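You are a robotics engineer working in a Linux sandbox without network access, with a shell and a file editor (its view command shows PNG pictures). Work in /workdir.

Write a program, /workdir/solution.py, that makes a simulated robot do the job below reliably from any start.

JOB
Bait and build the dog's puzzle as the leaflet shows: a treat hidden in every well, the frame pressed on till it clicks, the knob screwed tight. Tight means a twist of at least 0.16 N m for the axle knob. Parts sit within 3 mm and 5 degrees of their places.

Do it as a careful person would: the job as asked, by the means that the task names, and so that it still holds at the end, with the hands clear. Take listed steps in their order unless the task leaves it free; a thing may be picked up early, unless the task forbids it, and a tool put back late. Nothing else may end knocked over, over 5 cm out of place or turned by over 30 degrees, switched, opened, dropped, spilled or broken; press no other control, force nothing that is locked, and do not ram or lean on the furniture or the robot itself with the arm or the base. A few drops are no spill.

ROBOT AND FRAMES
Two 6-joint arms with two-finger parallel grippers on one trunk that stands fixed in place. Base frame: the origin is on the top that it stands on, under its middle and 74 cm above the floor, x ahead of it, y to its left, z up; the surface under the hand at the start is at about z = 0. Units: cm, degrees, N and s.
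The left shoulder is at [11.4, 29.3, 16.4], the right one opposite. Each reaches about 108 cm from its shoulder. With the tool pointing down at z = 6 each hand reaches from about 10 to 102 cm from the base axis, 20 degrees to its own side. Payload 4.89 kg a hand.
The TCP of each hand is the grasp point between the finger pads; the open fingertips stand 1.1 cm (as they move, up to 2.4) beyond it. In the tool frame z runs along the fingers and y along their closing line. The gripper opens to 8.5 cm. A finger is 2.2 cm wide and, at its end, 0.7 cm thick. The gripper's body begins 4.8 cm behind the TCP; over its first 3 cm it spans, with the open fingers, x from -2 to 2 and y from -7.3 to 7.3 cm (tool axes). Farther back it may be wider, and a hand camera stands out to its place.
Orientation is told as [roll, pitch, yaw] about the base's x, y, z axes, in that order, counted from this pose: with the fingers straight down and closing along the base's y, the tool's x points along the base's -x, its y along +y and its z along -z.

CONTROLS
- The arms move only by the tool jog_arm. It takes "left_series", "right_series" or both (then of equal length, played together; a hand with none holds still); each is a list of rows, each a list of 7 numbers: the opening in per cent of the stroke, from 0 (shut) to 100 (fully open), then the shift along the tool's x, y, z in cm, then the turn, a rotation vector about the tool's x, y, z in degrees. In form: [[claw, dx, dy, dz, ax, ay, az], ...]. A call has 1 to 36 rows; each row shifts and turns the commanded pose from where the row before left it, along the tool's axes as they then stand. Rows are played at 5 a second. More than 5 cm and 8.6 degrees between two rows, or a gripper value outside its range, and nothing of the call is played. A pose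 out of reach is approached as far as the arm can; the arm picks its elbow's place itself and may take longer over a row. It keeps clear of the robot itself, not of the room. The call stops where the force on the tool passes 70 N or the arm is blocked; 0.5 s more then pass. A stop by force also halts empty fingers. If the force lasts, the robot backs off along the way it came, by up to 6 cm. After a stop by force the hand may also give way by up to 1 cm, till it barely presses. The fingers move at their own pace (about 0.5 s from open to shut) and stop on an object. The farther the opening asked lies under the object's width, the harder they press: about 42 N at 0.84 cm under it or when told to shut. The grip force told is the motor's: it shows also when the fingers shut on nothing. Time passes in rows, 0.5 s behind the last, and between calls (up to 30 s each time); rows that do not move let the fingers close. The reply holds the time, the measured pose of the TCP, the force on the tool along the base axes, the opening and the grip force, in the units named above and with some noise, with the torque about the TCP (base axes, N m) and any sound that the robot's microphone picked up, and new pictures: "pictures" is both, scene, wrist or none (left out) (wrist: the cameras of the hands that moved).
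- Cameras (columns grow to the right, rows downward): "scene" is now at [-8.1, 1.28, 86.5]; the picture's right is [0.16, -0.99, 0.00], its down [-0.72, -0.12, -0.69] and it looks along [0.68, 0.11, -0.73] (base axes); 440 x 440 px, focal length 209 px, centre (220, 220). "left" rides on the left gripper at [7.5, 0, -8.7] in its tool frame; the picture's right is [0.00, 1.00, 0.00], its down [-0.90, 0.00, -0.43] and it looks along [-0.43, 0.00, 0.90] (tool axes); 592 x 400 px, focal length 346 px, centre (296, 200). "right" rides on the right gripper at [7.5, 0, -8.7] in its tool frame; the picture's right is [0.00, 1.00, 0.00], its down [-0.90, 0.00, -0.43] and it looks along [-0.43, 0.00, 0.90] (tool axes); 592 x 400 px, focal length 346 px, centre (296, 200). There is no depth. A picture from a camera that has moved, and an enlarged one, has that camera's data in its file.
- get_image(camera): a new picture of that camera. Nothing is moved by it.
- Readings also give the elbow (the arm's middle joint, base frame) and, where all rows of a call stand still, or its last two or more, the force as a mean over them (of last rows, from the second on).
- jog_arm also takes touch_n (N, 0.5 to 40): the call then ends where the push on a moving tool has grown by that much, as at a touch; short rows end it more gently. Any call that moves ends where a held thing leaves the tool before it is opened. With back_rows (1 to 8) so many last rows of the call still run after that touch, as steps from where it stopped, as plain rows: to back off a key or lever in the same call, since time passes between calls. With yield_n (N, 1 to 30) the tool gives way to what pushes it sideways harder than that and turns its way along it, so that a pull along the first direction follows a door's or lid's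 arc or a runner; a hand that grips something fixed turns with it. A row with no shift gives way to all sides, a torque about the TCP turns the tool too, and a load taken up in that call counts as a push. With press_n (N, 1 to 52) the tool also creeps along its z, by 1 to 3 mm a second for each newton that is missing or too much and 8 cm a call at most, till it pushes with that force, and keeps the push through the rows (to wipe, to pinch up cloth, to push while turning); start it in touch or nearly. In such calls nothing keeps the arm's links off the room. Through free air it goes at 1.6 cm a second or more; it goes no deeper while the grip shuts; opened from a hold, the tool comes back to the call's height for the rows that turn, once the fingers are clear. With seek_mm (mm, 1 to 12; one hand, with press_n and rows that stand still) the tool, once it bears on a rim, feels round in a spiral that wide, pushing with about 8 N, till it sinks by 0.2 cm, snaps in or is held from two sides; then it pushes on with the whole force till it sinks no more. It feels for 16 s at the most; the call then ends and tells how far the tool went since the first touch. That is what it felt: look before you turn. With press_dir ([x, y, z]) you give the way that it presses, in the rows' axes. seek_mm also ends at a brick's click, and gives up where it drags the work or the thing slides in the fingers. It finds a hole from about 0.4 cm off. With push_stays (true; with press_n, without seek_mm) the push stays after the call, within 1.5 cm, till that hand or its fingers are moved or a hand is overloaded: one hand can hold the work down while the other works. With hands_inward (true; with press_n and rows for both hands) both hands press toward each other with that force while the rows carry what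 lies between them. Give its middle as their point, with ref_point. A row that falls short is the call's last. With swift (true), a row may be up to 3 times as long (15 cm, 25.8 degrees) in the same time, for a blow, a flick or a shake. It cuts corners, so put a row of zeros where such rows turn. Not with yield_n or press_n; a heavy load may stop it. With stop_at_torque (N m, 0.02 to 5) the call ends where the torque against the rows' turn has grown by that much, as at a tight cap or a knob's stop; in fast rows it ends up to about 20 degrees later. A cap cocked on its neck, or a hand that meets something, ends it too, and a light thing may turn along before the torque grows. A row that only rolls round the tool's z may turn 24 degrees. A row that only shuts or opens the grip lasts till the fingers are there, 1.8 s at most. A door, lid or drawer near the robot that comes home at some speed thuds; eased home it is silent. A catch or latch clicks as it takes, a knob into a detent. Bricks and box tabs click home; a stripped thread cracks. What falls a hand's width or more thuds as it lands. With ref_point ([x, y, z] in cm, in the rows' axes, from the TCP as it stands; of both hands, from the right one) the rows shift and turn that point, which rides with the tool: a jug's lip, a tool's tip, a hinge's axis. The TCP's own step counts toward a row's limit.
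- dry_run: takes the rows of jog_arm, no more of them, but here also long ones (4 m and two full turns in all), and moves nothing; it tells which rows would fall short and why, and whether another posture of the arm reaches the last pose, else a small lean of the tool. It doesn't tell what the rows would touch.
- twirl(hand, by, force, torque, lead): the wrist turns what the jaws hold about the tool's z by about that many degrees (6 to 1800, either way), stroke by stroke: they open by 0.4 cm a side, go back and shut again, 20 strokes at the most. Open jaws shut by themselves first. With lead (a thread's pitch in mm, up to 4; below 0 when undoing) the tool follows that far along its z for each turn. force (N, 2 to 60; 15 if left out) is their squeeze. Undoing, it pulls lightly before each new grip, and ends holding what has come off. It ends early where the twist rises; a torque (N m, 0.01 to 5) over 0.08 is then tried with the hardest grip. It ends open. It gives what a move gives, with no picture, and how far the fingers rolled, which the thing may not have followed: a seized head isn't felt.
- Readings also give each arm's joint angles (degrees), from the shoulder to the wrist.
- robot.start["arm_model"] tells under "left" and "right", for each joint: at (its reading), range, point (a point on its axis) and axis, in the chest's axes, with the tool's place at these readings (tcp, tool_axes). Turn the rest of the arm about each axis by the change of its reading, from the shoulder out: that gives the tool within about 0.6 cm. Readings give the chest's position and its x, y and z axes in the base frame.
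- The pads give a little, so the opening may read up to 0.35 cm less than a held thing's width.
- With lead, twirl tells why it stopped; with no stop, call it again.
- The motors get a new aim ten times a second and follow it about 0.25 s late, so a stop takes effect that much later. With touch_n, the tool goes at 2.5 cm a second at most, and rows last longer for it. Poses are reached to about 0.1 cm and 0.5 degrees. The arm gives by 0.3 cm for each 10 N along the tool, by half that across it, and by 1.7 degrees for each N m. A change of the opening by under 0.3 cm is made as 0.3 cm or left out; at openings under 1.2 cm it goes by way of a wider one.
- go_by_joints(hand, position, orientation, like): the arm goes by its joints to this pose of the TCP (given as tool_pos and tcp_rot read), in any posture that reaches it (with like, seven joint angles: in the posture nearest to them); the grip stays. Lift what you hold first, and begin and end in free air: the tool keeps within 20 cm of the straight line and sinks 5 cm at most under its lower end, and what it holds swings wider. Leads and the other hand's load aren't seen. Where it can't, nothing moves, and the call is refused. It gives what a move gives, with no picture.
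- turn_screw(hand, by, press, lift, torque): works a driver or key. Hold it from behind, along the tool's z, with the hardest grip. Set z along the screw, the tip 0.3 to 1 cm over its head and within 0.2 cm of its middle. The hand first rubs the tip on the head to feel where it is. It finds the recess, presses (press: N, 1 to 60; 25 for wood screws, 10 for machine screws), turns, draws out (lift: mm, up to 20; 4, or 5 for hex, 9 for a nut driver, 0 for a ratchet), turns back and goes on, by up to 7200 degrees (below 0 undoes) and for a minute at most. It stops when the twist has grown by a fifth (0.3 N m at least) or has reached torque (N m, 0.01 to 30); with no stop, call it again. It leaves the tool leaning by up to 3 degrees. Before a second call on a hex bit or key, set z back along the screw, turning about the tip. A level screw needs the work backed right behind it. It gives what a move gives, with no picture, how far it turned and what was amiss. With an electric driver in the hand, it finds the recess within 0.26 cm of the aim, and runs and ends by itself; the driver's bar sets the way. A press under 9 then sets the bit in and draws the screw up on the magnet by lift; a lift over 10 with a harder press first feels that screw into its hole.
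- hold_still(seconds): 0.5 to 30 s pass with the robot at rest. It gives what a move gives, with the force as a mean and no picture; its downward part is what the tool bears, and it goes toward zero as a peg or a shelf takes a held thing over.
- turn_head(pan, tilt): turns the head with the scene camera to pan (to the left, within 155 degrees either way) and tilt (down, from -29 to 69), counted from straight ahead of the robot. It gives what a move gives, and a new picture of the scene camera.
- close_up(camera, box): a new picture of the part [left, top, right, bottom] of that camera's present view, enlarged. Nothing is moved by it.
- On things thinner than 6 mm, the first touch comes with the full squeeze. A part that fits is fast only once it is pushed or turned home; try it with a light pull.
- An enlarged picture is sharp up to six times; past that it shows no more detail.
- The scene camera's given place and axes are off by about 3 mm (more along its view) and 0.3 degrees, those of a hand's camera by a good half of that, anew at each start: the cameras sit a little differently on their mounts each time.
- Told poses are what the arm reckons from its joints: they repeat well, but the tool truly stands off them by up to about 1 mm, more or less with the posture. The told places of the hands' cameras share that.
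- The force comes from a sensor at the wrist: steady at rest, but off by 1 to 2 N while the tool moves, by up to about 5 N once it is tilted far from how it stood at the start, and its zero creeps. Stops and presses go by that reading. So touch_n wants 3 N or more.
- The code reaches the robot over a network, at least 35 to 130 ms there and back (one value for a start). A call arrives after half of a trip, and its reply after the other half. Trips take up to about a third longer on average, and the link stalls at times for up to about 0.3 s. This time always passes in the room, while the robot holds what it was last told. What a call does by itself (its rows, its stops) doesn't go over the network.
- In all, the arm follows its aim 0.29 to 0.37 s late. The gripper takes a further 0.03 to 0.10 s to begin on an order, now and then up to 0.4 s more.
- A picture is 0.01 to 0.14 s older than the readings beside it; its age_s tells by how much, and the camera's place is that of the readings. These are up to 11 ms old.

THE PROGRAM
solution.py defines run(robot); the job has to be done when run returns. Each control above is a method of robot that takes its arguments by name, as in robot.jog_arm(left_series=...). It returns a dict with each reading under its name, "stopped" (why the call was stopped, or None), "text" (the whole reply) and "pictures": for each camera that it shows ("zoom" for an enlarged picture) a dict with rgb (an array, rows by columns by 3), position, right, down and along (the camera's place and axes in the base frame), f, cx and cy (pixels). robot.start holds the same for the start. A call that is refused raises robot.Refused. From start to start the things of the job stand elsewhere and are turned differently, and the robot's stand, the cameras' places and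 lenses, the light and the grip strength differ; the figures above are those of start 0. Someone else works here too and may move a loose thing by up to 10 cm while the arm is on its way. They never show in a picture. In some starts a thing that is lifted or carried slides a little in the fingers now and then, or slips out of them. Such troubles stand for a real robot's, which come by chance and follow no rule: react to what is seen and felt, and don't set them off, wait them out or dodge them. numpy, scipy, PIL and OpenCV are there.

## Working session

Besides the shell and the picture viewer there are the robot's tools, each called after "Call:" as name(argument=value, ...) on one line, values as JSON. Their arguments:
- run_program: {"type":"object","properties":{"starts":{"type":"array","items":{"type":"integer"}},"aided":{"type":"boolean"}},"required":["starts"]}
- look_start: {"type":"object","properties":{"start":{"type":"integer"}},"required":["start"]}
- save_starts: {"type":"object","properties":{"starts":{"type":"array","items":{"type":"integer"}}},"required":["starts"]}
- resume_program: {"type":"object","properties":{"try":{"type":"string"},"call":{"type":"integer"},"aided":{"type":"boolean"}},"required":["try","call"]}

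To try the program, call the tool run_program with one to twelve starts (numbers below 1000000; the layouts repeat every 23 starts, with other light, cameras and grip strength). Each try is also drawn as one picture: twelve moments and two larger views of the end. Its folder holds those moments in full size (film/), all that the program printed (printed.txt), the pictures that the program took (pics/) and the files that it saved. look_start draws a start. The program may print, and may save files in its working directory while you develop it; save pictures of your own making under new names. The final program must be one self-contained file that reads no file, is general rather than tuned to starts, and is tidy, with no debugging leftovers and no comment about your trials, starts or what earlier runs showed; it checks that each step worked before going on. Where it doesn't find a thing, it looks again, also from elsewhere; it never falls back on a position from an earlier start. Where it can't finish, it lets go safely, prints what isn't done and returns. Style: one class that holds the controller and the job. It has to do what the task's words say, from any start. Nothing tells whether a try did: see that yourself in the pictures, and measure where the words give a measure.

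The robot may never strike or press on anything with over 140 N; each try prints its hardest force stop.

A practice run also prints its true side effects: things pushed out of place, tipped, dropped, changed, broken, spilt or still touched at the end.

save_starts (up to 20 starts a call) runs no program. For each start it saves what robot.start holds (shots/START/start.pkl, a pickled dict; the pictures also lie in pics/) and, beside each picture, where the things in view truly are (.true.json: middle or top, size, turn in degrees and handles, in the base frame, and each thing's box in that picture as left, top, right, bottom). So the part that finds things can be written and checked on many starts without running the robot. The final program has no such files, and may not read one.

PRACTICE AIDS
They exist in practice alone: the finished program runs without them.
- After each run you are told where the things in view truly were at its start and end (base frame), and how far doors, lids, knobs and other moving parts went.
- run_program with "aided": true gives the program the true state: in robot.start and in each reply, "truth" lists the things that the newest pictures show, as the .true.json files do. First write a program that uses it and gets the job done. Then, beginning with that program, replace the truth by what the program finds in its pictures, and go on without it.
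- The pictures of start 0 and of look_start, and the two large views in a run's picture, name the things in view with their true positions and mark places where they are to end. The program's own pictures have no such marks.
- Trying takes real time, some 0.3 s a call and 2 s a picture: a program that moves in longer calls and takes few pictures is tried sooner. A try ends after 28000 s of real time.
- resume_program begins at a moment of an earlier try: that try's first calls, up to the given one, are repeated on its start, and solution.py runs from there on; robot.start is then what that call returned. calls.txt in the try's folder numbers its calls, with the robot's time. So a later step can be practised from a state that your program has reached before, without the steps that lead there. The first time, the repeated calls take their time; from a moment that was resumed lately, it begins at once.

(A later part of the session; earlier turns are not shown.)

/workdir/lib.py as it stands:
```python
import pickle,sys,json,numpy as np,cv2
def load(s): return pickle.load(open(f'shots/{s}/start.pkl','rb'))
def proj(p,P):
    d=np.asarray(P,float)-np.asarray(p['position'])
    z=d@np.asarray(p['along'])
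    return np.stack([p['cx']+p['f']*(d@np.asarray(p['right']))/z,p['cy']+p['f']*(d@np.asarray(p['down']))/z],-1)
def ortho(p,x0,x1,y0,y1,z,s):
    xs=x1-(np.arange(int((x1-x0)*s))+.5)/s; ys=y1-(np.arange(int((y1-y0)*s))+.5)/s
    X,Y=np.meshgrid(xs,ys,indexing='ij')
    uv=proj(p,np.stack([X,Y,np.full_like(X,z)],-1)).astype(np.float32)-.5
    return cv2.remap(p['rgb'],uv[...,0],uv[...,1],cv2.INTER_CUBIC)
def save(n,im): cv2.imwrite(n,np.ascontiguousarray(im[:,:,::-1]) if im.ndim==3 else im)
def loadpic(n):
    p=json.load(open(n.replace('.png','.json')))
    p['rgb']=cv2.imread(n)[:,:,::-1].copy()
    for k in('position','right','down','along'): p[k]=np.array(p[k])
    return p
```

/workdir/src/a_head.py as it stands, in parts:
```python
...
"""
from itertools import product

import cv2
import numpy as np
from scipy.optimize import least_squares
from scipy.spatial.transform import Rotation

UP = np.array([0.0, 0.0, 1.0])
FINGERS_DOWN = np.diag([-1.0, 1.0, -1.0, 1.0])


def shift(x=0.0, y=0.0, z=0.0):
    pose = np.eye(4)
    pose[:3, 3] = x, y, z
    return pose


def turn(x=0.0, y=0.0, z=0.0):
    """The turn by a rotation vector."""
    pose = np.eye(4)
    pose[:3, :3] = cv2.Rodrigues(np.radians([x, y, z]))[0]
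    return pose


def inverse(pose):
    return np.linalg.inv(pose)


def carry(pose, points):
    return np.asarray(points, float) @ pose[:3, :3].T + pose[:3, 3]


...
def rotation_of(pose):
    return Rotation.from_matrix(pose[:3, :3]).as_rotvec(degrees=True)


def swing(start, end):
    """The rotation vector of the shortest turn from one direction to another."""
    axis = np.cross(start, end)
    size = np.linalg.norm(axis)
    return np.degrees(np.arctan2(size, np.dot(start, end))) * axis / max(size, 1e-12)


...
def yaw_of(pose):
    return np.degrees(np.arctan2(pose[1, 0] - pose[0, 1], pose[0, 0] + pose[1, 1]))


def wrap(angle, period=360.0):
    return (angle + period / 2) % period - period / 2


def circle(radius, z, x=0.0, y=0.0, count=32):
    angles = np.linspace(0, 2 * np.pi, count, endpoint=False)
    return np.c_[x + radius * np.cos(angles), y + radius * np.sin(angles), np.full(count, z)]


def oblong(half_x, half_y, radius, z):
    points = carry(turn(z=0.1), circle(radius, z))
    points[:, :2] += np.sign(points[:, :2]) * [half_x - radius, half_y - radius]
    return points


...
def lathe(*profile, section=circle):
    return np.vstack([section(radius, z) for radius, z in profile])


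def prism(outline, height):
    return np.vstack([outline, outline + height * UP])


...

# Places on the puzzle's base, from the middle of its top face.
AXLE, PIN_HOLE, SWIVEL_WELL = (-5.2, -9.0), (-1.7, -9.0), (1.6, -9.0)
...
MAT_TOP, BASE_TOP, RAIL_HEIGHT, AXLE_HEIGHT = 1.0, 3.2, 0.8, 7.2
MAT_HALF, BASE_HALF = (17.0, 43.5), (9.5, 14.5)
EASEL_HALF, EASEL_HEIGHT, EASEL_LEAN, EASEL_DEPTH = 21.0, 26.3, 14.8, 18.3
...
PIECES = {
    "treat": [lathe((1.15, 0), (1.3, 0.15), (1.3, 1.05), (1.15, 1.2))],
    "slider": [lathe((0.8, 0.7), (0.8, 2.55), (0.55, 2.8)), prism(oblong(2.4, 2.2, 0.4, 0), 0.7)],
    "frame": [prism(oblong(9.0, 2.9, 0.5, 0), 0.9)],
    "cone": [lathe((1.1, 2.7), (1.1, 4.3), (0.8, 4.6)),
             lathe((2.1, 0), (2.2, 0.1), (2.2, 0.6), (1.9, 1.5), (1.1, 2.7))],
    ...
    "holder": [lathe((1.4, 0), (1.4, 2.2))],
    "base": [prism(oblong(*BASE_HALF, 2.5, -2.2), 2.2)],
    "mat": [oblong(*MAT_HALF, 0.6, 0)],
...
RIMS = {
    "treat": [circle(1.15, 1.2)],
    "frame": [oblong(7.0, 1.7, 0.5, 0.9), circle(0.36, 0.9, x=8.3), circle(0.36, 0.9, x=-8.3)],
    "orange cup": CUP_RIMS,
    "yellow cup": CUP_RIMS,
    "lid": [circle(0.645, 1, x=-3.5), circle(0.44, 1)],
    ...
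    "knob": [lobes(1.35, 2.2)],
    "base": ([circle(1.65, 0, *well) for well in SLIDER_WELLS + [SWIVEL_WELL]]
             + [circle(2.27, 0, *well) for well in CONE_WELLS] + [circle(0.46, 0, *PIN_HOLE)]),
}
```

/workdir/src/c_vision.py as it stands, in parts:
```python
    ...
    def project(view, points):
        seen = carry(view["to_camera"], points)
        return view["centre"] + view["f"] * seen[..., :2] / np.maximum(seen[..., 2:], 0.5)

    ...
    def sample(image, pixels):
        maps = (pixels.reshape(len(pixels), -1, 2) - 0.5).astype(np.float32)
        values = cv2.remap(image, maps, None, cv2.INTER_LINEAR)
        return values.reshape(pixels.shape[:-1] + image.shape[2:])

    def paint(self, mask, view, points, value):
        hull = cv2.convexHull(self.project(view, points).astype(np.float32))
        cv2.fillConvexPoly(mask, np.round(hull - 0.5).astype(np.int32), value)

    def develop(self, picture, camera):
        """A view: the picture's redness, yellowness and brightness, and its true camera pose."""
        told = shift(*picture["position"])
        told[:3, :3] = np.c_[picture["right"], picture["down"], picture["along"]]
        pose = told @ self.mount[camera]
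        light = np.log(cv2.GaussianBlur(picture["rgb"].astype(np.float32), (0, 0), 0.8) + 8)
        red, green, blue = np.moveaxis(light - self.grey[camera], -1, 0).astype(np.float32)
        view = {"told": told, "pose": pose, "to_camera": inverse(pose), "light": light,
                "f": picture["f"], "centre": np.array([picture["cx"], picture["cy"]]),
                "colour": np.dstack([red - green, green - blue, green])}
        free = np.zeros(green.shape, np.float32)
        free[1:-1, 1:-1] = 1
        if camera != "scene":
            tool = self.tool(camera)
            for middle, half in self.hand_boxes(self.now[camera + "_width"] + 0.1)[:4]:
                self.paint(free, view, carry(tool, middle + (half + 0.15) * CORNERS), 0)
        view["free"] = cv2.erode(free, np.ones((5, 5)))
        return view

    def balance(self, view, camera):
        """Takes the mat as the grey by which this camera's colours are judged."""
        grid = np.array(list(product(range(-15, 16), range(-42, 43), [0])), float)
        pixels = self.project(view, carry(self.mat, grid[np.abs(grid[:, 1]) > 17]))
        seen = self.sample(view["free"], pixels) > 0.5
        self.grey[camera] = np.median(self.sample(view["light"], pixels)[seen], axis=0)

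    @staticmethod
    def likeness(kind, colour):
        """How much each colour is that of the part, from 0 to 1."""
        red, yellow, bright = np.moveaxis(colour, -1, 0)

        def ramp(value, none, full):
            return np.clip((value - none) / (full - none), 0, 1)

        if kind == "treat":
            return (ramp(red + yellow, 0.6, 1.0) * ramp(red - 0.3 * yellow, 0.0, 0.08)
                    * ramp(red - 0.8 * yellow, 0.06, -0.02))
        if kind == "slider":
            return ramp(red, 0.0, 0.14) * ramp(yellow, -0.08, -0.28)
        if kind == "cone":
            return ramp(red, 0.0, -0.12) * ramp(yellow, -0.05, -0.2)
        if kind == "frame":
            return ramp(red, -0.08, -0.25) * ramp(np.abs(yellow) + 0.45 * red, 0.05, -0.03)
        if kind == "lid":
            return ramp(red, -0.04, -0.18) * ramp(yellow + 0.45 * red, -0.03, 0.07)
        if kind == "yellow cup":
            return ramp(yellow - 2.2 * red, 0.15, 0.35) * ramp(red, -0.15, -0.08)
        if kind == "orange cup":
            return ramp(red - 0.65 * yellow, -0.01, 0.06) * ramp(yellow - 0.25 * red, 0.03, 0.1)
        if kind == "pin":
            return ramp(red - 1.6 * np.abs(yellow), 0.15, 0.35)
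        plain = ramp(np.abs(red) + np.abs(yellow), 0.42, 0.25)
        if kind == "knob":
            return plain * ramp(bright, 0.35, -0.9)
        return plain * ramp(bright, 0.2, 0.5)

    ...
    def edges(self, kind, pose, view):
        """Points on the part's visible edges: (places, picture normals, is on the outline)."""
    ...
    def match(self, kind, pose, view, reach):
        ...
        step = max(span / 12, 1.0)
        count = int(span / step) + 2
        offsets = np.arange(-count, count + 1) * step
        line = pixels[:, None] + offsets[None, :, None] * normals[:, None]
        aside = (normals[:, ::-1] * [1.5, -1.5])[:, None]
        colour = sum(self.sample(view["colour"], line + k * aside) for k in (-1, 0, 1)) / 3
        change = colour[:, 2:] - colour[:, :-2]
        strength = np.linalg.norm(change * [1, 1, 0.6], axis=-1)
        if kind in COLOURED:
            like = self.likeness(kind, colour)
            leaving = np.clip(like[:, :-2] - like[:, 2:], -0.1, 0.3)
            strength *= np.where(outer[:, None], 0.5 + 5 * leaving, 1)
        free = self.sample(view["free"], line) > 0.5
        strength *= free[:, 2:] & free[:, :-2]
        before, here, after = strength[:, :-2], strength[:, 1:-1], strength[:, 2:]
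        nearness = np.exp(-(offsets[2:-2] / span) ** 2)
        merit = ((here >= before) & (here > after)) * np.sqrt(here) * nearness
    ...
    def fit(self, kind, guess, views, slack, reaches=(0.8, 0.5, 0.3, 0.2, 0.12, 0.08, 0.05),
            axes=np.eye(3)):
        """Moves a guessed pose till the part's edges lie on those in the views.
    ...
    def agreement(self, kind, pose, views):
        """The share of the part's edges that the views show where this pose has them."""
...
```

View /workdir/pics/z1.png

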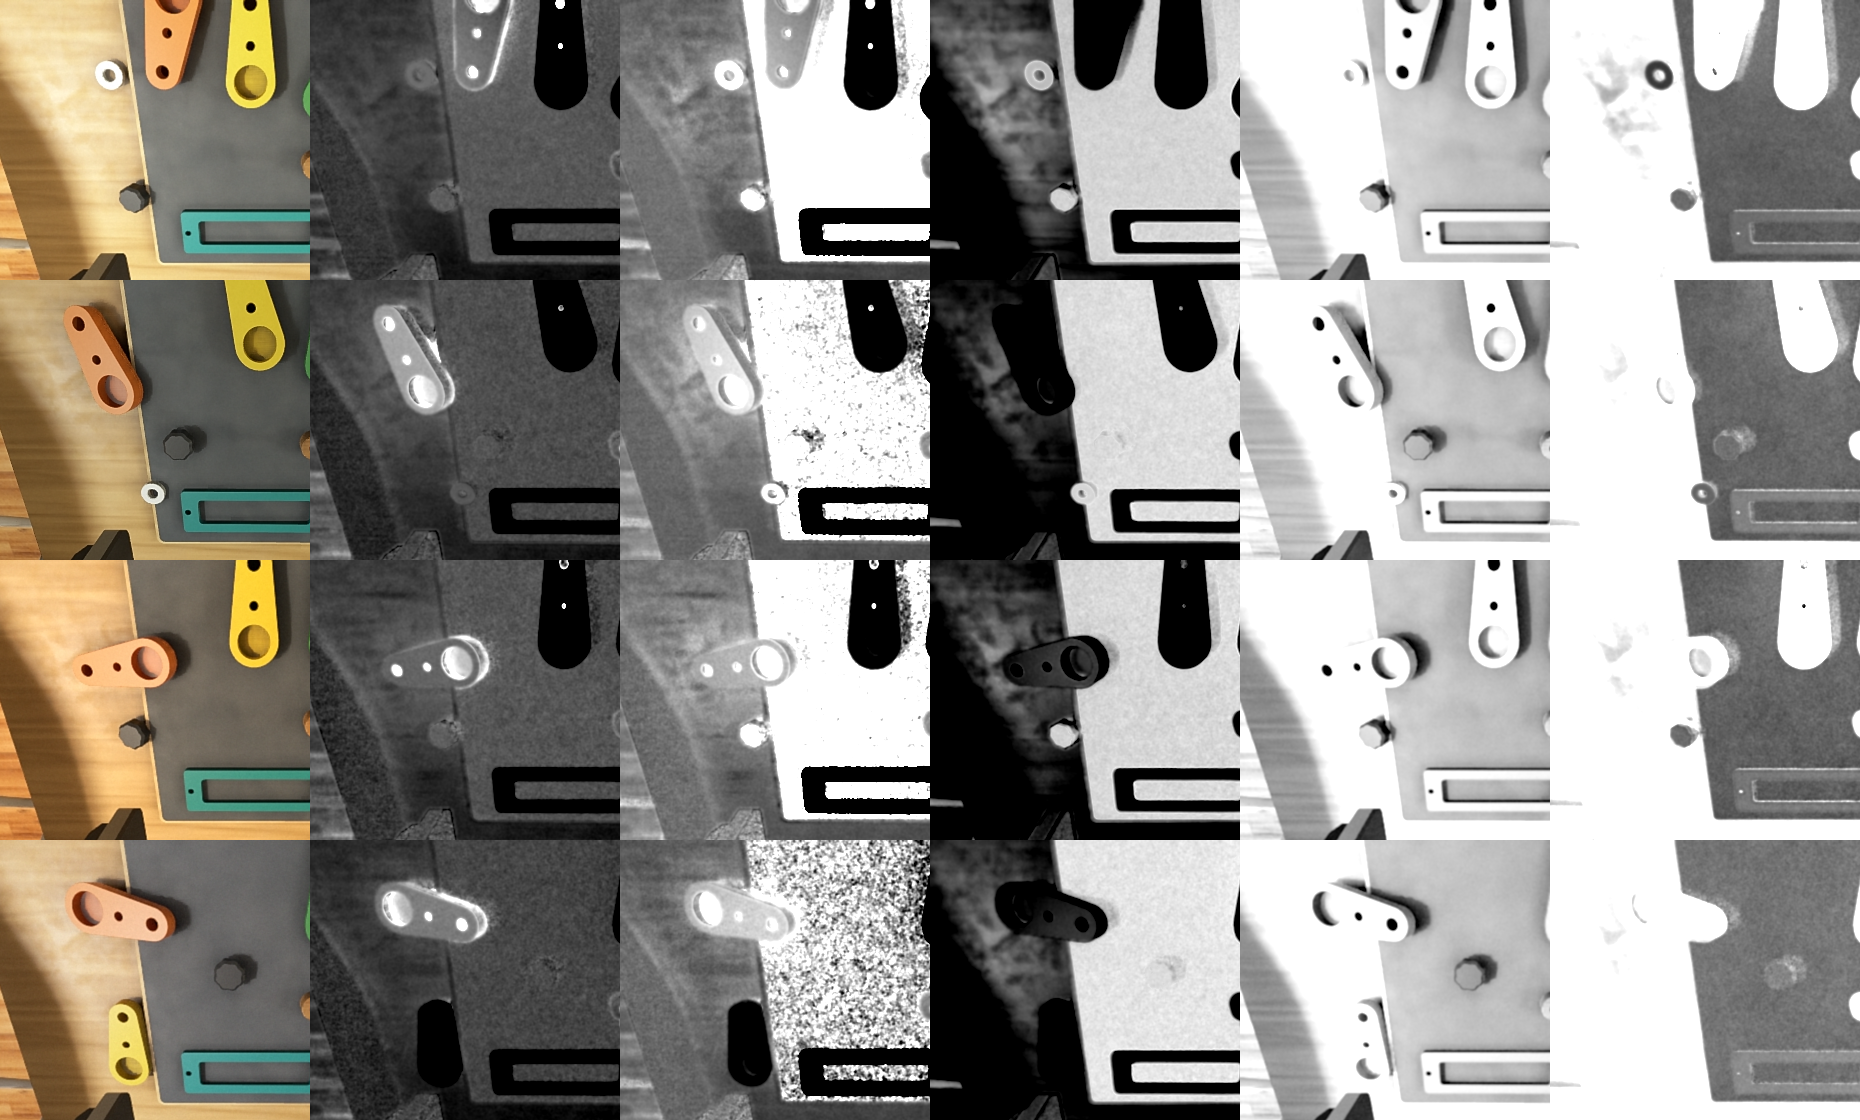

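```bash
cd /workdir && python3 - <<'E'
import re
s=open('src/a_head.py').read()
s=s.replace('''from itertools import product

import cv2
import numpy as np
from scipy.optimize import least_squares
''','''from collections import namedtuple
from itertools import product

import cv2
import numpy as np
from scipy.optimize import least_squares
from scipy.spatial import ConvexHull
''')
s=s.replace('''FINGERS_DOWN = np.diag([-1.0, 1.0, -1.0, 1.0])
''','''FINGERS_DOWN = np.diag([-1.0, 1.0, -1.0, 1.0])
CORNERS = np.array(list(product((-1, 1), repeat=3)))
''')
s=s.replace('''def circle(''','''def apart(one, other):
    """The level distance between two poses."""
    return np.linalg.norm(one[:2, 3] - other[:2, 3])


def circle(''',1)
s=s.replace('''# Places on the puzzle's base''','''def skin(corners):
    """Points all over the convex hull of the corners."""
    faces = corners[ConvexHull(corners).simplices]
    points = np.linspace(faces, np.roll(faces, 1, axis=1), 32).reshape(-1, 3)
    return points[np.unique(np.round(points / 0.3), axis=0, return_index=True)[1]]


# Places on the puzzle's base''')
s=s.replace('"base": [prism(oblong(*BASE_HALF, 2.5, -2.2), 2.2)],','''"axle": [lathe((0.6, 0), (0.6, 5.8), (0.4, AXLE_HEIGHT))],
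    "rail": [prism(oblong(9.0, 2.9, 0.5, 0), RAIL_HEIGHT)],
    "base": [prism(oblong(*BASE_HALF, 2.3, -2.2), 2.2)],''')
s=s.replace("circle(1.65, 0, *well)","circle(1.68, 0, *well)").replace("circle(2.27, 0, *well)","circle(2.28, 0, *well)")
s+='''SKINS = {kind: np.vstack([skin(piece) for piece in pieces])
         for kind, pieces in PIECES.items() if kind not in ("base", "mat", "easel")}
SKINS["easel"] = np.array(
    [(-0.4 - EASEL_LEAN * up, y, EASEL_HEIGHT * up)
     for up in np.linspace(0, 1, 21) for y in np.linspace(-EASEL_HALF, EASEL_HALF, 29)]
    + [(-EASEL_DEPTH + 3.3 * up, y, 25 * up) for up in np.linspace(0, 1, 21) for y in (-12.6, 12.6)])

# count: how many there are; symmetry: the least turn that leaves it alike; level: the height of
# what shows most from above. The fingers take it at `grip` (x, and the height of their tips),
# where it is `width` across, closing along its y or turned from that by steps of `grip_step`.
Kind = namedtuple("Kind", "count symmetry level width grip grip_step")
ROUND = 15
KINDS = {
    "cone": Kind(3, ROUND, 1.3, 2.2, (0, 2.9), ROUND),
    "slider": Kind(2, 180, 0.6, 1.6, (0, 1.1), 90),
    "frame": Kind(1, 180, 0.6, 5.8, (0, 0.18), 180),
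    "lid": Kind(1, 360, 0.6, 4.05, (-1, 0.2), 180),
    "yellow cup": Kind(1, 360, 1.2, 4.05, (-1, 0.4), 180),
    "orange cup": Kind(1, 360, 1.2, 4.05, (-1, 0.4), 180),
    "pin": Kind(1, ROUND, 7.1, 1.8, (0, 6.2), ROUND),
    "treat": Kind(8, ROUND, 0.7, 2.6, (0, 0.35), ROUND),
    "ring": Kind(1, ROUND, 0.6, 2.8, (0, 0.18), ROUND),
    "knob": Kind(1, 45, 1.6, 3.25, (0, 0.45), 45),
}
PLAIN = {"ring", "knob"}
Part = namedtuple("Part", "kind pose score", defaults=[1.0])
Load = namedtuple("Load", "kind in_hand")

SIDE = {"left": 1, "right": -1}
PARKED = {"left": shift(30, 27.5, 36) @ FINGERS_DOWN, "right": shift(36, -32, 34) @ FINGERS_DOWN}
FULL_OPENING = 8.5
TIGHT_TWIST = 0.16


class Unfinished(Exception):
    """A step of the job can't be done."""


class PuzzleBuilder:
    """Moves the arms, reads the pictures and builds the puzzle."""

'''
open('src/a_head.py','w').write(s)

s=open('src/c_vision.py').read()
s=s.replace('''        self.grey[camera] = np.median(self.sample(view["light"], pixels)[seen], axis=0)
''','''        red, yellow, bright = np.median(self.sample(view["colour"], pixels)[seen], axis=0)
        self.grey[camera] = self.grey[camera] + bright + [red, 0, -yellow]
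''')
s=s.replace(''' "to_camera": inverse(pose), "light": light,''',''' "to_camera": inverse(pose),''')
s=s.replace("if kind in COLOURED:","if kind in KINDS and kind not in PLAIN:")
s=s.replace('''return ramp(red - 0.65 * yellow, -0.01, 0.06) * ramp(yellow - 0.25 * red, 0.03, 0.1)''','''return ramp(red - 0.55 * yellow, 0.0, 0.18) * ramp(yellow - 0.25 * red, 0.03, 0.1)''')
s=s.replace('''        return plain * ramp(bright, 0.2, 0.5)''','''        return plain * ramp(bright, 0.1, 0.5) * ramp(yellow, 0.3, 0.05)''')
open('src/c_vision.py','w').write(s)
E
cat > src/b_motion.py <<'E'
    def __init__(self, robot):
        self.robot = robot
        self.now = dict(robot.start)
        self.opening = {hand: FULL_OPENING for hand in SIDE}
        self.mount = {camera: np.eye(4) for camera in ("scene", *SIDE)}
        self.grey = {camera: np.log([101.0, 99.0, 96.0]) for camera in self.mount}
        self.wide = {camera: self.develop(robot.start["pictures"][camera], camera)
                     for camera in self.mount}
        self.hand = "right"
        self.at_rest = True
        self.base = self.mat = self.easel = self.easel_home = self.holder = self.load = None
        self.loose, self.mistaken = [], []
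        self.placed = [Part("axle", shift(*AXLE)), Part("rail", shift())]

    # ------------------------------------------------------------------ motion

    def call(self, control, **arguments):
        reply = getattr(self.robot, control)(**arguments)
        self.now.update(reply)
        self.at_rest = control == "hold_still"
        return reply

    def reading(self, name):
        return np.array(self.now[f"{self.hand}_{name}"])

    def tool(self, hand=None):
        hand = hand or self.hand
        pose = shift(*self.now[hand + "_tool_pos"])
        pose[:3, :3] = Rotation.from_euler("xyz", self.now[hand + "_tcp_rot"], True).as_matrix()
        return pose @ FINGERS_DOWN

    def heading(self, pose):
        """The direction in which the arm points when its tool has this pose."""
        side = SIDE[self.hand]
        x, y = carry(pose, -24.2 * UP)[:2] - [6, 42 * side]
        return np.degrees(np.arctan2(y, x) + side * np.arcsin(13.4 / max(np.hypot(x, y), 13.4)))

    def stance(self, pose):
        """The tool's place, lean and yaw; the yaw is counted as the wrist has to turn."""
        heading = self.heading(pose)
        return np.r_[pose[:3, 3], swing(UP, -pose[:3, 2])[:2],
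                     heading + wrap(yaw_of(pose @ FINGERS_DOWN) - heading)]

    def path(self, start, goal, stride):
        first, last = self.stance(start), self.stance(goal)
        count = max(np.linalg.norm((last - first)[:3]) / stride,
                    np.linalg.norm((last - first)[3:]) / 8)
        return [shift(*at[:3]) @ turn(*at[3:5]) @ turn(z=at[5]) @ FINGERS_DOWN
                for at in np.linspace(first, last, int(count) + 2)]

    def jog(self, steps, **options):
        claw = 100 * float(np.clip(self.opening[self.hand] / FULL_OPENING, 0, 1))
        rows = [[claw, *step[:3, 3].tolist(), *rotation_of(step).tolist()] for step in steps]
        return self.call("jog_arm", **{self.hand + "_series": rows}, **options)

    def move(self, goal, stride=4.0, **options):
        """Moves the tool straight to the goal; tells whether nothing stopped it."""
        poses = self.path(self.tool(), goal, stride)
        steps = [inverse(one) @ other for one, other in zip(poses, poses[1:])]
        return not any(self.jog(steps[first:first + 36], **options)["stopped"]
                       for first in range(0, len(steps), 36))

    def rise(self, height, stride=2.0):
        self.move(shift(z=height) @ self.tool(), stride)

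    def set_opening(self, width):
        self.opening[self.hand] = width
        self.jog([np.eye(4)] * 2)

    def travel(self, goal):
        """Goes up, across and down to the goal, as low as the things in between allow."""
        start = self.tool()
        things = self.obstacles()
        width = max(self.reading("width"), self.opening[self.hand])
        for level in max(start[2, 3], goal[2, 3]) + np.arange(16):
            over = [shift(z=level - pose[2, 3]) @ pose for pose in (start, goal)]
            if all(min(self.gaps(pose, width, things)) > 0.8 for pose in self.path(*over, 1.5)):
                break
        legs = [over[0]] * int(level > start[2, 3]) + [over[1]] + [goal] * int(level > goal[2, 3])
        if not all(self.move(leg) for leg in legs):
            raise Unfinished("the arm was stopped on its way")

    def use(self, hand):
        """Parks the working hand if the other one is wanted."""
        if hand != self.hand:
            self.travel(PARKED[self.hand])
            self.hand = hand

E
cat > src/d_find.py <<'E'
    # ------------------------------------------------------------------ finding

    def spots(self, kind, view):
        """Patches on the table with the part's colour and footprint, as roughly placed parts."""
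        free = np.zeros_like(view["free"])
        self.paint(free, view, carry(self.mat, TABLE), 1)
        hidden = [Part("easel", self.easel)]
        hidden += [part for part in self.built() if part.kind == kind]
        if self.holder is not None and kind != "pin":
            hidden.append(Part("holder", self.holder))
        for part in hidden:
            self.paint(free, view, carry(part.pose, np.vstack(PIECES[part.kind])), 0)
        free *= view["free"]
        xs, ys = np.arange(-38, 26, 0.25), np.arange(-64, 64, 0.25)
        grid = np.dstack(np.meshgrid(xs, ys, KINDS[kind].level))
        pixels = self.project(view, carry(self.mat, grid))
        like = self.sample(self.likeness(kind, view["colour"]) * free, pixels)
        seen = self.sample(free, pixels)
        yaws = range(0, KINDS[kind].symmetry, ROUND)
        scores = []
        for yaw in yaws:
            means = [cv2.filter2D(like, -1, stamp) / np.maximum(cv2.filter2D(seen, -1, stamp), least)
                     for stamp, least in zip(self.stamps(kind, yaw), (0.8, 0.05))]
            scores.append(means[0] - means[1])
        best, turns = np.max(scores, axis=0), np.argmax(scores, axis=0)
        found = []
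        while best.max() > 0.12 and len(found) < KINDS[kind].count + 4:
            row, column = np.unravel_index(best.argmax(), best.shape)
            pose = self.mat @ shift(xs[column], ys[row]) @ turn(z=yaws[turns[row, column]])
            found.append(Part(kind, pose, best[row, column]))
            cv2.circle(best, (column, row), int(3.5 * np.ptp(SKINS[kind][:, 1])), 0, -1)
        return found

    @staticmethod
    def stamps(kind, yaw):
        """Weights, at four to the cm, for the part's footprint and for a band around it."""
        outline = carry(turn(z=yaw), np.vstack(PIECES[kind]))
        half = int(4 * np.abs(outline[:, :2]).max()) + 6
        inside = np.zeros((2 * half + 1,) * 2, np.uint8)
        holes = [carry(turn(z=yaw), RIMS[kind][0])] if kind in ("frame", "ring") else []
        for points, value in zip([outline] + holes, (1, 0)):
            corners = cv2.convexHull(np.round(16 * (4 * points[:, :2] + half)).astype(np.int32))
            cv2.fillConvexPoly(inside, corners, value, shift=4)
        around = cv2.dilate(inside, cv2.getStructuringElement(cv2.MORPH_ELLIPSE, (9, 9))) - inside
        return inside / inside.sum(), around / around.sum()

    def built(self):
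        return [Part(part.kind, self.base @ part.pose) for part in self.placed]

    def hand_boxes(s,w): return [(np.array([0,k*(w/2+.35),1.1-1.9]),np.array([1.1,.35,1.9])) for k in(-1,1)]
TABLE=np.array([(x,y,-1.) for x in(-38,21) for y in (-60,60)])
E
cat > t1.py <<'E'
from lib import *
import time,glob
exec(''.join(open(f).read() for f in sorted(glob.glob('src/*.py'))))
np.set_printoptions(suppress=True,precision=2,linewidth=170)
class R_:
    def __init__(s,n): s.start=load(n)
def V(n=0): return PuzzleBuilder(R_(n))
def draw(v,im,kind,pose,view,k=1,col=(255,0,0)):
    for u in v.project(view,v.edges(kind,pose,view)[0]): cv2.circle(im,tuple(int(a*k) for a in u),0 if k<=1 else 1,col,-1)
    return im
E
cat > t6.py <<'E'
from t1 import *
CAL=pickle.load(open('cal.pkl','rb')); E=pickle.load(open('easels.pkl','rb'))
for s in (1,3,12,14,19,21):
    D=pickle.load(open(f'runs/009_start{s}/data.pkl','rb')); v=V(s); v.mat=shift(*D['B']+[3,0,1]); v.easel=E[s]; v.holder=shift(*D['B']+[5.5,-23.5,1])
    for h,i in(('left',5),('right',0)):
        v.mount[h],_,v.base=CAL[s,h]; p=D['cal'][i][1]; v.now=p['read']; v.balance(v.develop(p,h),h); view=v.develop(p,h); t=time.process_time(); o=[]
        for k in KINDS:
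            r=[]
            for part in v.spots(k,view):
                pose=v.fit(k,part.pose,[view],np.array([1,1,.5,10,10,15.]),(.8,.5,.3,.2,.1)); r.append('%.2f/%.2f'%(part.score,v.agreement(k,pose,[view])))
            if r:o.append(k+': '+' '.join(r))
        print(s,h,'%.1fs'%(time.process_time()-t),' | '.join(o))
E
python3 t6.py
```

```text
1 left 2.2s cone: 0.90/0.92 | slider: 0.93/0.94 0.21/0.39 | treat: 0.85/0.69 0.80/0.63 0.79/0.63 0.79/0.62 0.78/0.62 0.71/0.63 0.66/0.62 0.15/0.18 | ring: 0.39/0.36 0.35/0.26 0.32/0.23 0.32/0.23 0.31/0.23 | knob: 0.21/0.20 0.20/0.18 0.20/0.15 0.20/0.17 0.20/0.18
1 right 2.3s frame: 0.74/0.77 0.33/0.47 0.32/0.44 0.23/0.25 0.22/0.29 | lid: 0.79/0.83 0.48/0.16 0.45/0.36 0.23/0.22 0.20/0.20 | yellow cup: 0.90/0.77 0.49/0.13 0.24/0.36 0.21/0.24 0.15/0.22 | orange cup: 0.44/0.22 0.23/0.21 0.13/0.17 | pin: 0.83/0.72 0.15/0.46 | treat: 0.25/0.32 0.23/0.21 0.23/0.30 0.18/0.27 0.18/0.16 0.17/0.22 0.15/0.13 0.15/0.29 0.15/0.14 0.15/0.17 0.14/0.15 0.14/0.23 | ring: 0.58/0.66 0.32/0.24 0.30/0.22 0.27/0.38 0.26/0.15 | knob: 0.27/0.56 0.27/0.16 0.26/0.36 0.26/0.34 0.25/0.13
3 left 2.2s cone: 0.96/0.89 0.93/0.89 | slider: 0.91/0.94 | treat: 0.84/0.68 0.84/0.72 0.81/0.71 0.81/0.76 0.80/0.61 0.79/0.65 0.78/0.63 0.77/0.61 0.19/0.25 0.16/0.18 0.13/0.35 0.13/0.21 | ring: 0.34/0.28 0.31/0.28 0.31/0.22 0.27/0.23 0.27/0.24 | knob: 0.42/0.33 0.23/0.19 0.22/0.16 0.18/0.18 0.18/0.23
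3 right 2.3s frame: 0.73/0.79 0.32/0.46 0.32/0.50 0.23/0.26 0.22/0.30 | lid: 0.89/0.88 0.49/0.13 0.26/0.39 0.23/0.26 0.15/0.16 | yellow cup: 0.90/0.66 0.50/0.17 0.25/0.36 0.19/0.38 | orange cup: 0.50/0.27 0.30/0.20 0.29/0.15 0.17/0.18 0.13/0.20 | pin: 0.83/0.76 0.17/0.41 | treat: 0.57/0.43 0.27/0.23 0.24/0.13 0.23/0.25 0.23/0.19 0.21/0.31 0.20/0.19 0.20/0.29 0.20/0.16 0.19/0.26 0.19/0.16 0.18/0.43 | ring: 0.78/0.75 0.27/0.30 0.25/0.17 0.25/0.24 0.22/0.21 | knob: 0.33/0.29 0.30/0.23 0.27/0.36 0.27/0.41 0.22/0.19
12 left 2.3s cone: 0.95/0.86 0.91/0.89 | slider: 0.90/0.94 0.40/0.82 | treat: 0.85/0.69 0.84/0.63 0.81/0.62 0.81/0.63 0.81/0.64 0.80/0.61 0.79/0.61 0.77/0.59 0.20/0.23 0.15/0.18 0.14/0.23 0.13/0.18 | ring: 0.33/0.32 0.31/0.27 0.30/0.18 0.28/0.20 0.26/0.22 | knob: 0.34/0.28 0.28/0.21 0.24/0.19 0.22/0.28 0.21/0.23
12 right 2.3s frame: 0.73/0.76 0.32/0.46 0.32/0.47 0.22/0.26 0.22/0.29 | lid: 0.87/0.81 0.38/0.36 0.37/0.16 0.22/0.19 0.18/0.20 | yellow cup: 0.89/0.76 0.49/0.15 0.24/0.25 0.23/0.35 0.22/0.36 | orange cup: 0.56/0.70 0.30/0.16 0.28/0.17 0.18/0.16 0.16/0.16 | pin: 0.83/0.89 0.27/0.32 | treat: 0.85/0.64 0.29/0.23 0.24/0.39 0.21/0.26 0.21/0.28 0.21/0.29 0.21/0.28 0.20/0.24 0.18/0.27 0.18/0.14 0.17/0.23 0.16/0.22 | ring: 0.28/0.26 0.24/0.22 0.23/0.15 0.22/0.19 0.20/0.33 | knob: 0.44/0.27 0.32/0.27 0.28/0.33 0.27/0.34 0.26/0.23
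14 left 2.2s cone: 0.94/0.91 0.94/0.86 0.90/0.92 | slider: 0.95/0.93 0.93/0.94 | orange cup: 0.15/0.18 0.14/0.20 0.14/0.16 0.13/0.13 | treat: 0.84/0.65 0.84/0.65 0.83/0.63 0.82/0.64 0.81/0.61 0.81/0.61 0.13/0.10 0.13/0.24 | ring: 0.29/0.27 0.28/0.34 0.28/0.23 0.27/0.20 0.25/0.23 | knob: 0.33/0.27 0.28/0.31 0.23/0.18 0.23/0.20 0.23/0.24
14 right 2.4s frame: 0.74/0.71 0.33/0.46 0.33/0.43 0.22/0.27 0.22/0.29 | lid: 0.87/0.87 0.47/0.15 0.26/0.37 0.24/0.26 0.23/0.27 | yellow cup: 0.89/0.70 0.47/0.19 0.25/0.32 0.24/0.24 0.24/0.36 | orange cup: 0.36/0.42 0.28/0.22 0.21/0.36 | pin: 0.84/0.92 0.25/0.33 | treat: 0.20/0.32 0.20/0.19 0.19/0.27 0.18/0.28 0.17/0.20 0.16/0.14 0.16/0.19 0.16/0.25 0.15/0.18 0.14/0.19 0.13/0.18 0.13/0.22 | ring: 0.25/0.27 0.24/0.22 0.23/0.15 0.22/0.30 0.21/0.14 | knob: 0.29/0.18 0.28/0.34 0.28/0.36 0.25/0.29 0.25/0.30
19 left 2.4s cone: 0.95/0.92 0.92/0.91 0.48/0.57 | slider: 0.95/0.94 0.94/0.94 | treat: 0.85/0.71 0.84/0.65 0.83/0.70 0.82/0.70 0.81/0.65 0.80/0.63 0.80/0.65 0.69/0.53 0.21/0.27 0.16/0.35 0.14/0.35 | ring: 0.32/0.35 0.31/0.28 0.30/0.20 0.27/0.20 0.26/0.22 | knob: 0.29/0.24 0.27/0.28 0.25/0.26 0.23/0.27 0.21/0.22
19 right 2.5s frame: 0.74/0.76 0.33/0.50 0.32/0.44 0.23/0.27 0.22/0.28 | lid: 0.80/0.85 0.51/0.17 0.44/0.25 0.23/0.27 0.22/0.25 | yellow cup: 0.89/0.75 0.49/0.14 0.24/0.35 0.24/0.23 0.15/0.20 | orange cup: 0.15/0.08 | pin: 0.82/0.73 0.17/0.45 | treat: 0.61/0.58 0.25/0.23 0.23/0.17 0.22/0.16 0.22/0.26 0.19/0.26 0.17/0.15 0.17/0.19 0.16/0.12 0.15/0.19 0.15/0.15 0.14/0.26 | ring: 0.46/0.70 0.27/0.28 0.24/0.22 0.24/0.37 0.23/0.15 | knob: 0.50/0.37 0.32/0.23 0.29/0.39 0.27/0.34 0.26/0.16
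21 left 2.4s cone: 0.94/0.93 0.92/0.95 | slider: 0.91/0.94 | orange cup: 0.12/0.11 | treat: 0.85/0.72 0.84/0.71 0.83/0.70 0.82/0.66 0.82/0.67 0.82/0.66 0.81/0.65 0.74/0.59 0.21/0.20 0.18/0.23 0.15/0.32 0.14/0.25 | ring: 0.35/0.38 0.33/0.27 0.33/0.23 0.27/0.19 0.27/0.22 | knob: 0.29/0.25 0.24/0.23 0.24/0.26 0.23/0.23 0.23/0.26
21 right 2.6s frame: 0.73/0.73 0.33/0.48 0.32/0.43 0.23/0.26 0.23/0.33 | lid: 0.87/0.86 0.47/0.16 0.30/0.40 0.24/0.26 0.14/0.19 | yellow cup: 0.81/0.70 0.55/0.31 0.37/0.25 0.22/0.17 0.20/0.21 | orange cup: 0.54/0.74 0.33/0.19 0.25/0.20 0.21/0.36 0.16/0.22 | pin: 0.82/0.88 0.20/0.41 | treat: 0.82/0.64 0.25/0.14 0.23/0.20 0.22/0.25 0.22/0.26 0.21/0.31 0.21/0.28 0.18/0.16 0.17/0.15 0.17/0.15 0.16/0.18 0.14/0.15 | ring: 0.25/0.26 0.24/0.21 0.23/0.16 0.23/0.20 0.21/0.15 | knob: 0.33/0.35 0.28/0.34 0.28/0.34 0.26/0.33 0.22/0.20
```

```bash
cd /workdir && cat > t7.py <<'E'
from t1 import *
CAL=pickle.load(open('cal.pkl','rb')); E=pickle.load(open('easels.pkl','rb'))
names={}
ims=[]
for s in (1,3,12,14,19,21):
    D=pickle.load(open(f'runs/009_start{s}/data.pkl','rb'))
    for h,t,ps in D['parts']:
        names.setdefault(t['name'],[]).append((s,t['tilt']))
        if 'knob' in t['name'] or 'ring' in t['name']:
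            for p in ps[1:]:
                im=p['rgb']; H,W=im.shape[:2]; ims.append(cv2.resize(im[:,W//2-200:W//2+200],(300,300),interpolation=cv2.INTER_AREA))
print(names)
ims+=[ims[0]*0]*(-len(ims)%6)
save('pics/z1.png',np.vstack([np.hstack(ims[i:i+6]) for i in range(0,len(ims),6)]))
E
python3 t7.py
```

```text
{'swivel cup': [(1, 0), (1, 0), (3, 11), (3, 0), (12, 10), (12, 0), (14, 9), (14, 0), (19, 0), (19, 9), (21, 10), (21, 0)], 'swivel lid': [(1, 0), (3, 0), (12, 0), (14, 0), (19, 0), (21, 0)], 'lock pin': [(1, 0), (3, 0), (12, 0), (14, 0), (19, 0), (21, 0)], 'spacer ring': [(1, 0), (3, 0), (12, 0), (14, 35), (19, 36), (21, 0)], 'puzzle slider': [(1, 0), (3, 17), (12, 0), (14, 0), (19, 0), (21, 15)], 'hiding cone': [(1, 28), (3, 46), (12, 0), (12, 16), (14, 0), (19, 0), (21, 0)], 'round dog treat': [(1, 90), (1, 33), (1, 52), (1, 50), (3, 0), (12, 0), (14, 0), (14, 93), (14, 42), (14, 92), (14, 92), (14, 92), (14, 91), (19, 0), (19, 32), (21, 0)], 'axle knob': [(19, 0), (21, 0)], 'slider frame': [(21, 0)]}
```

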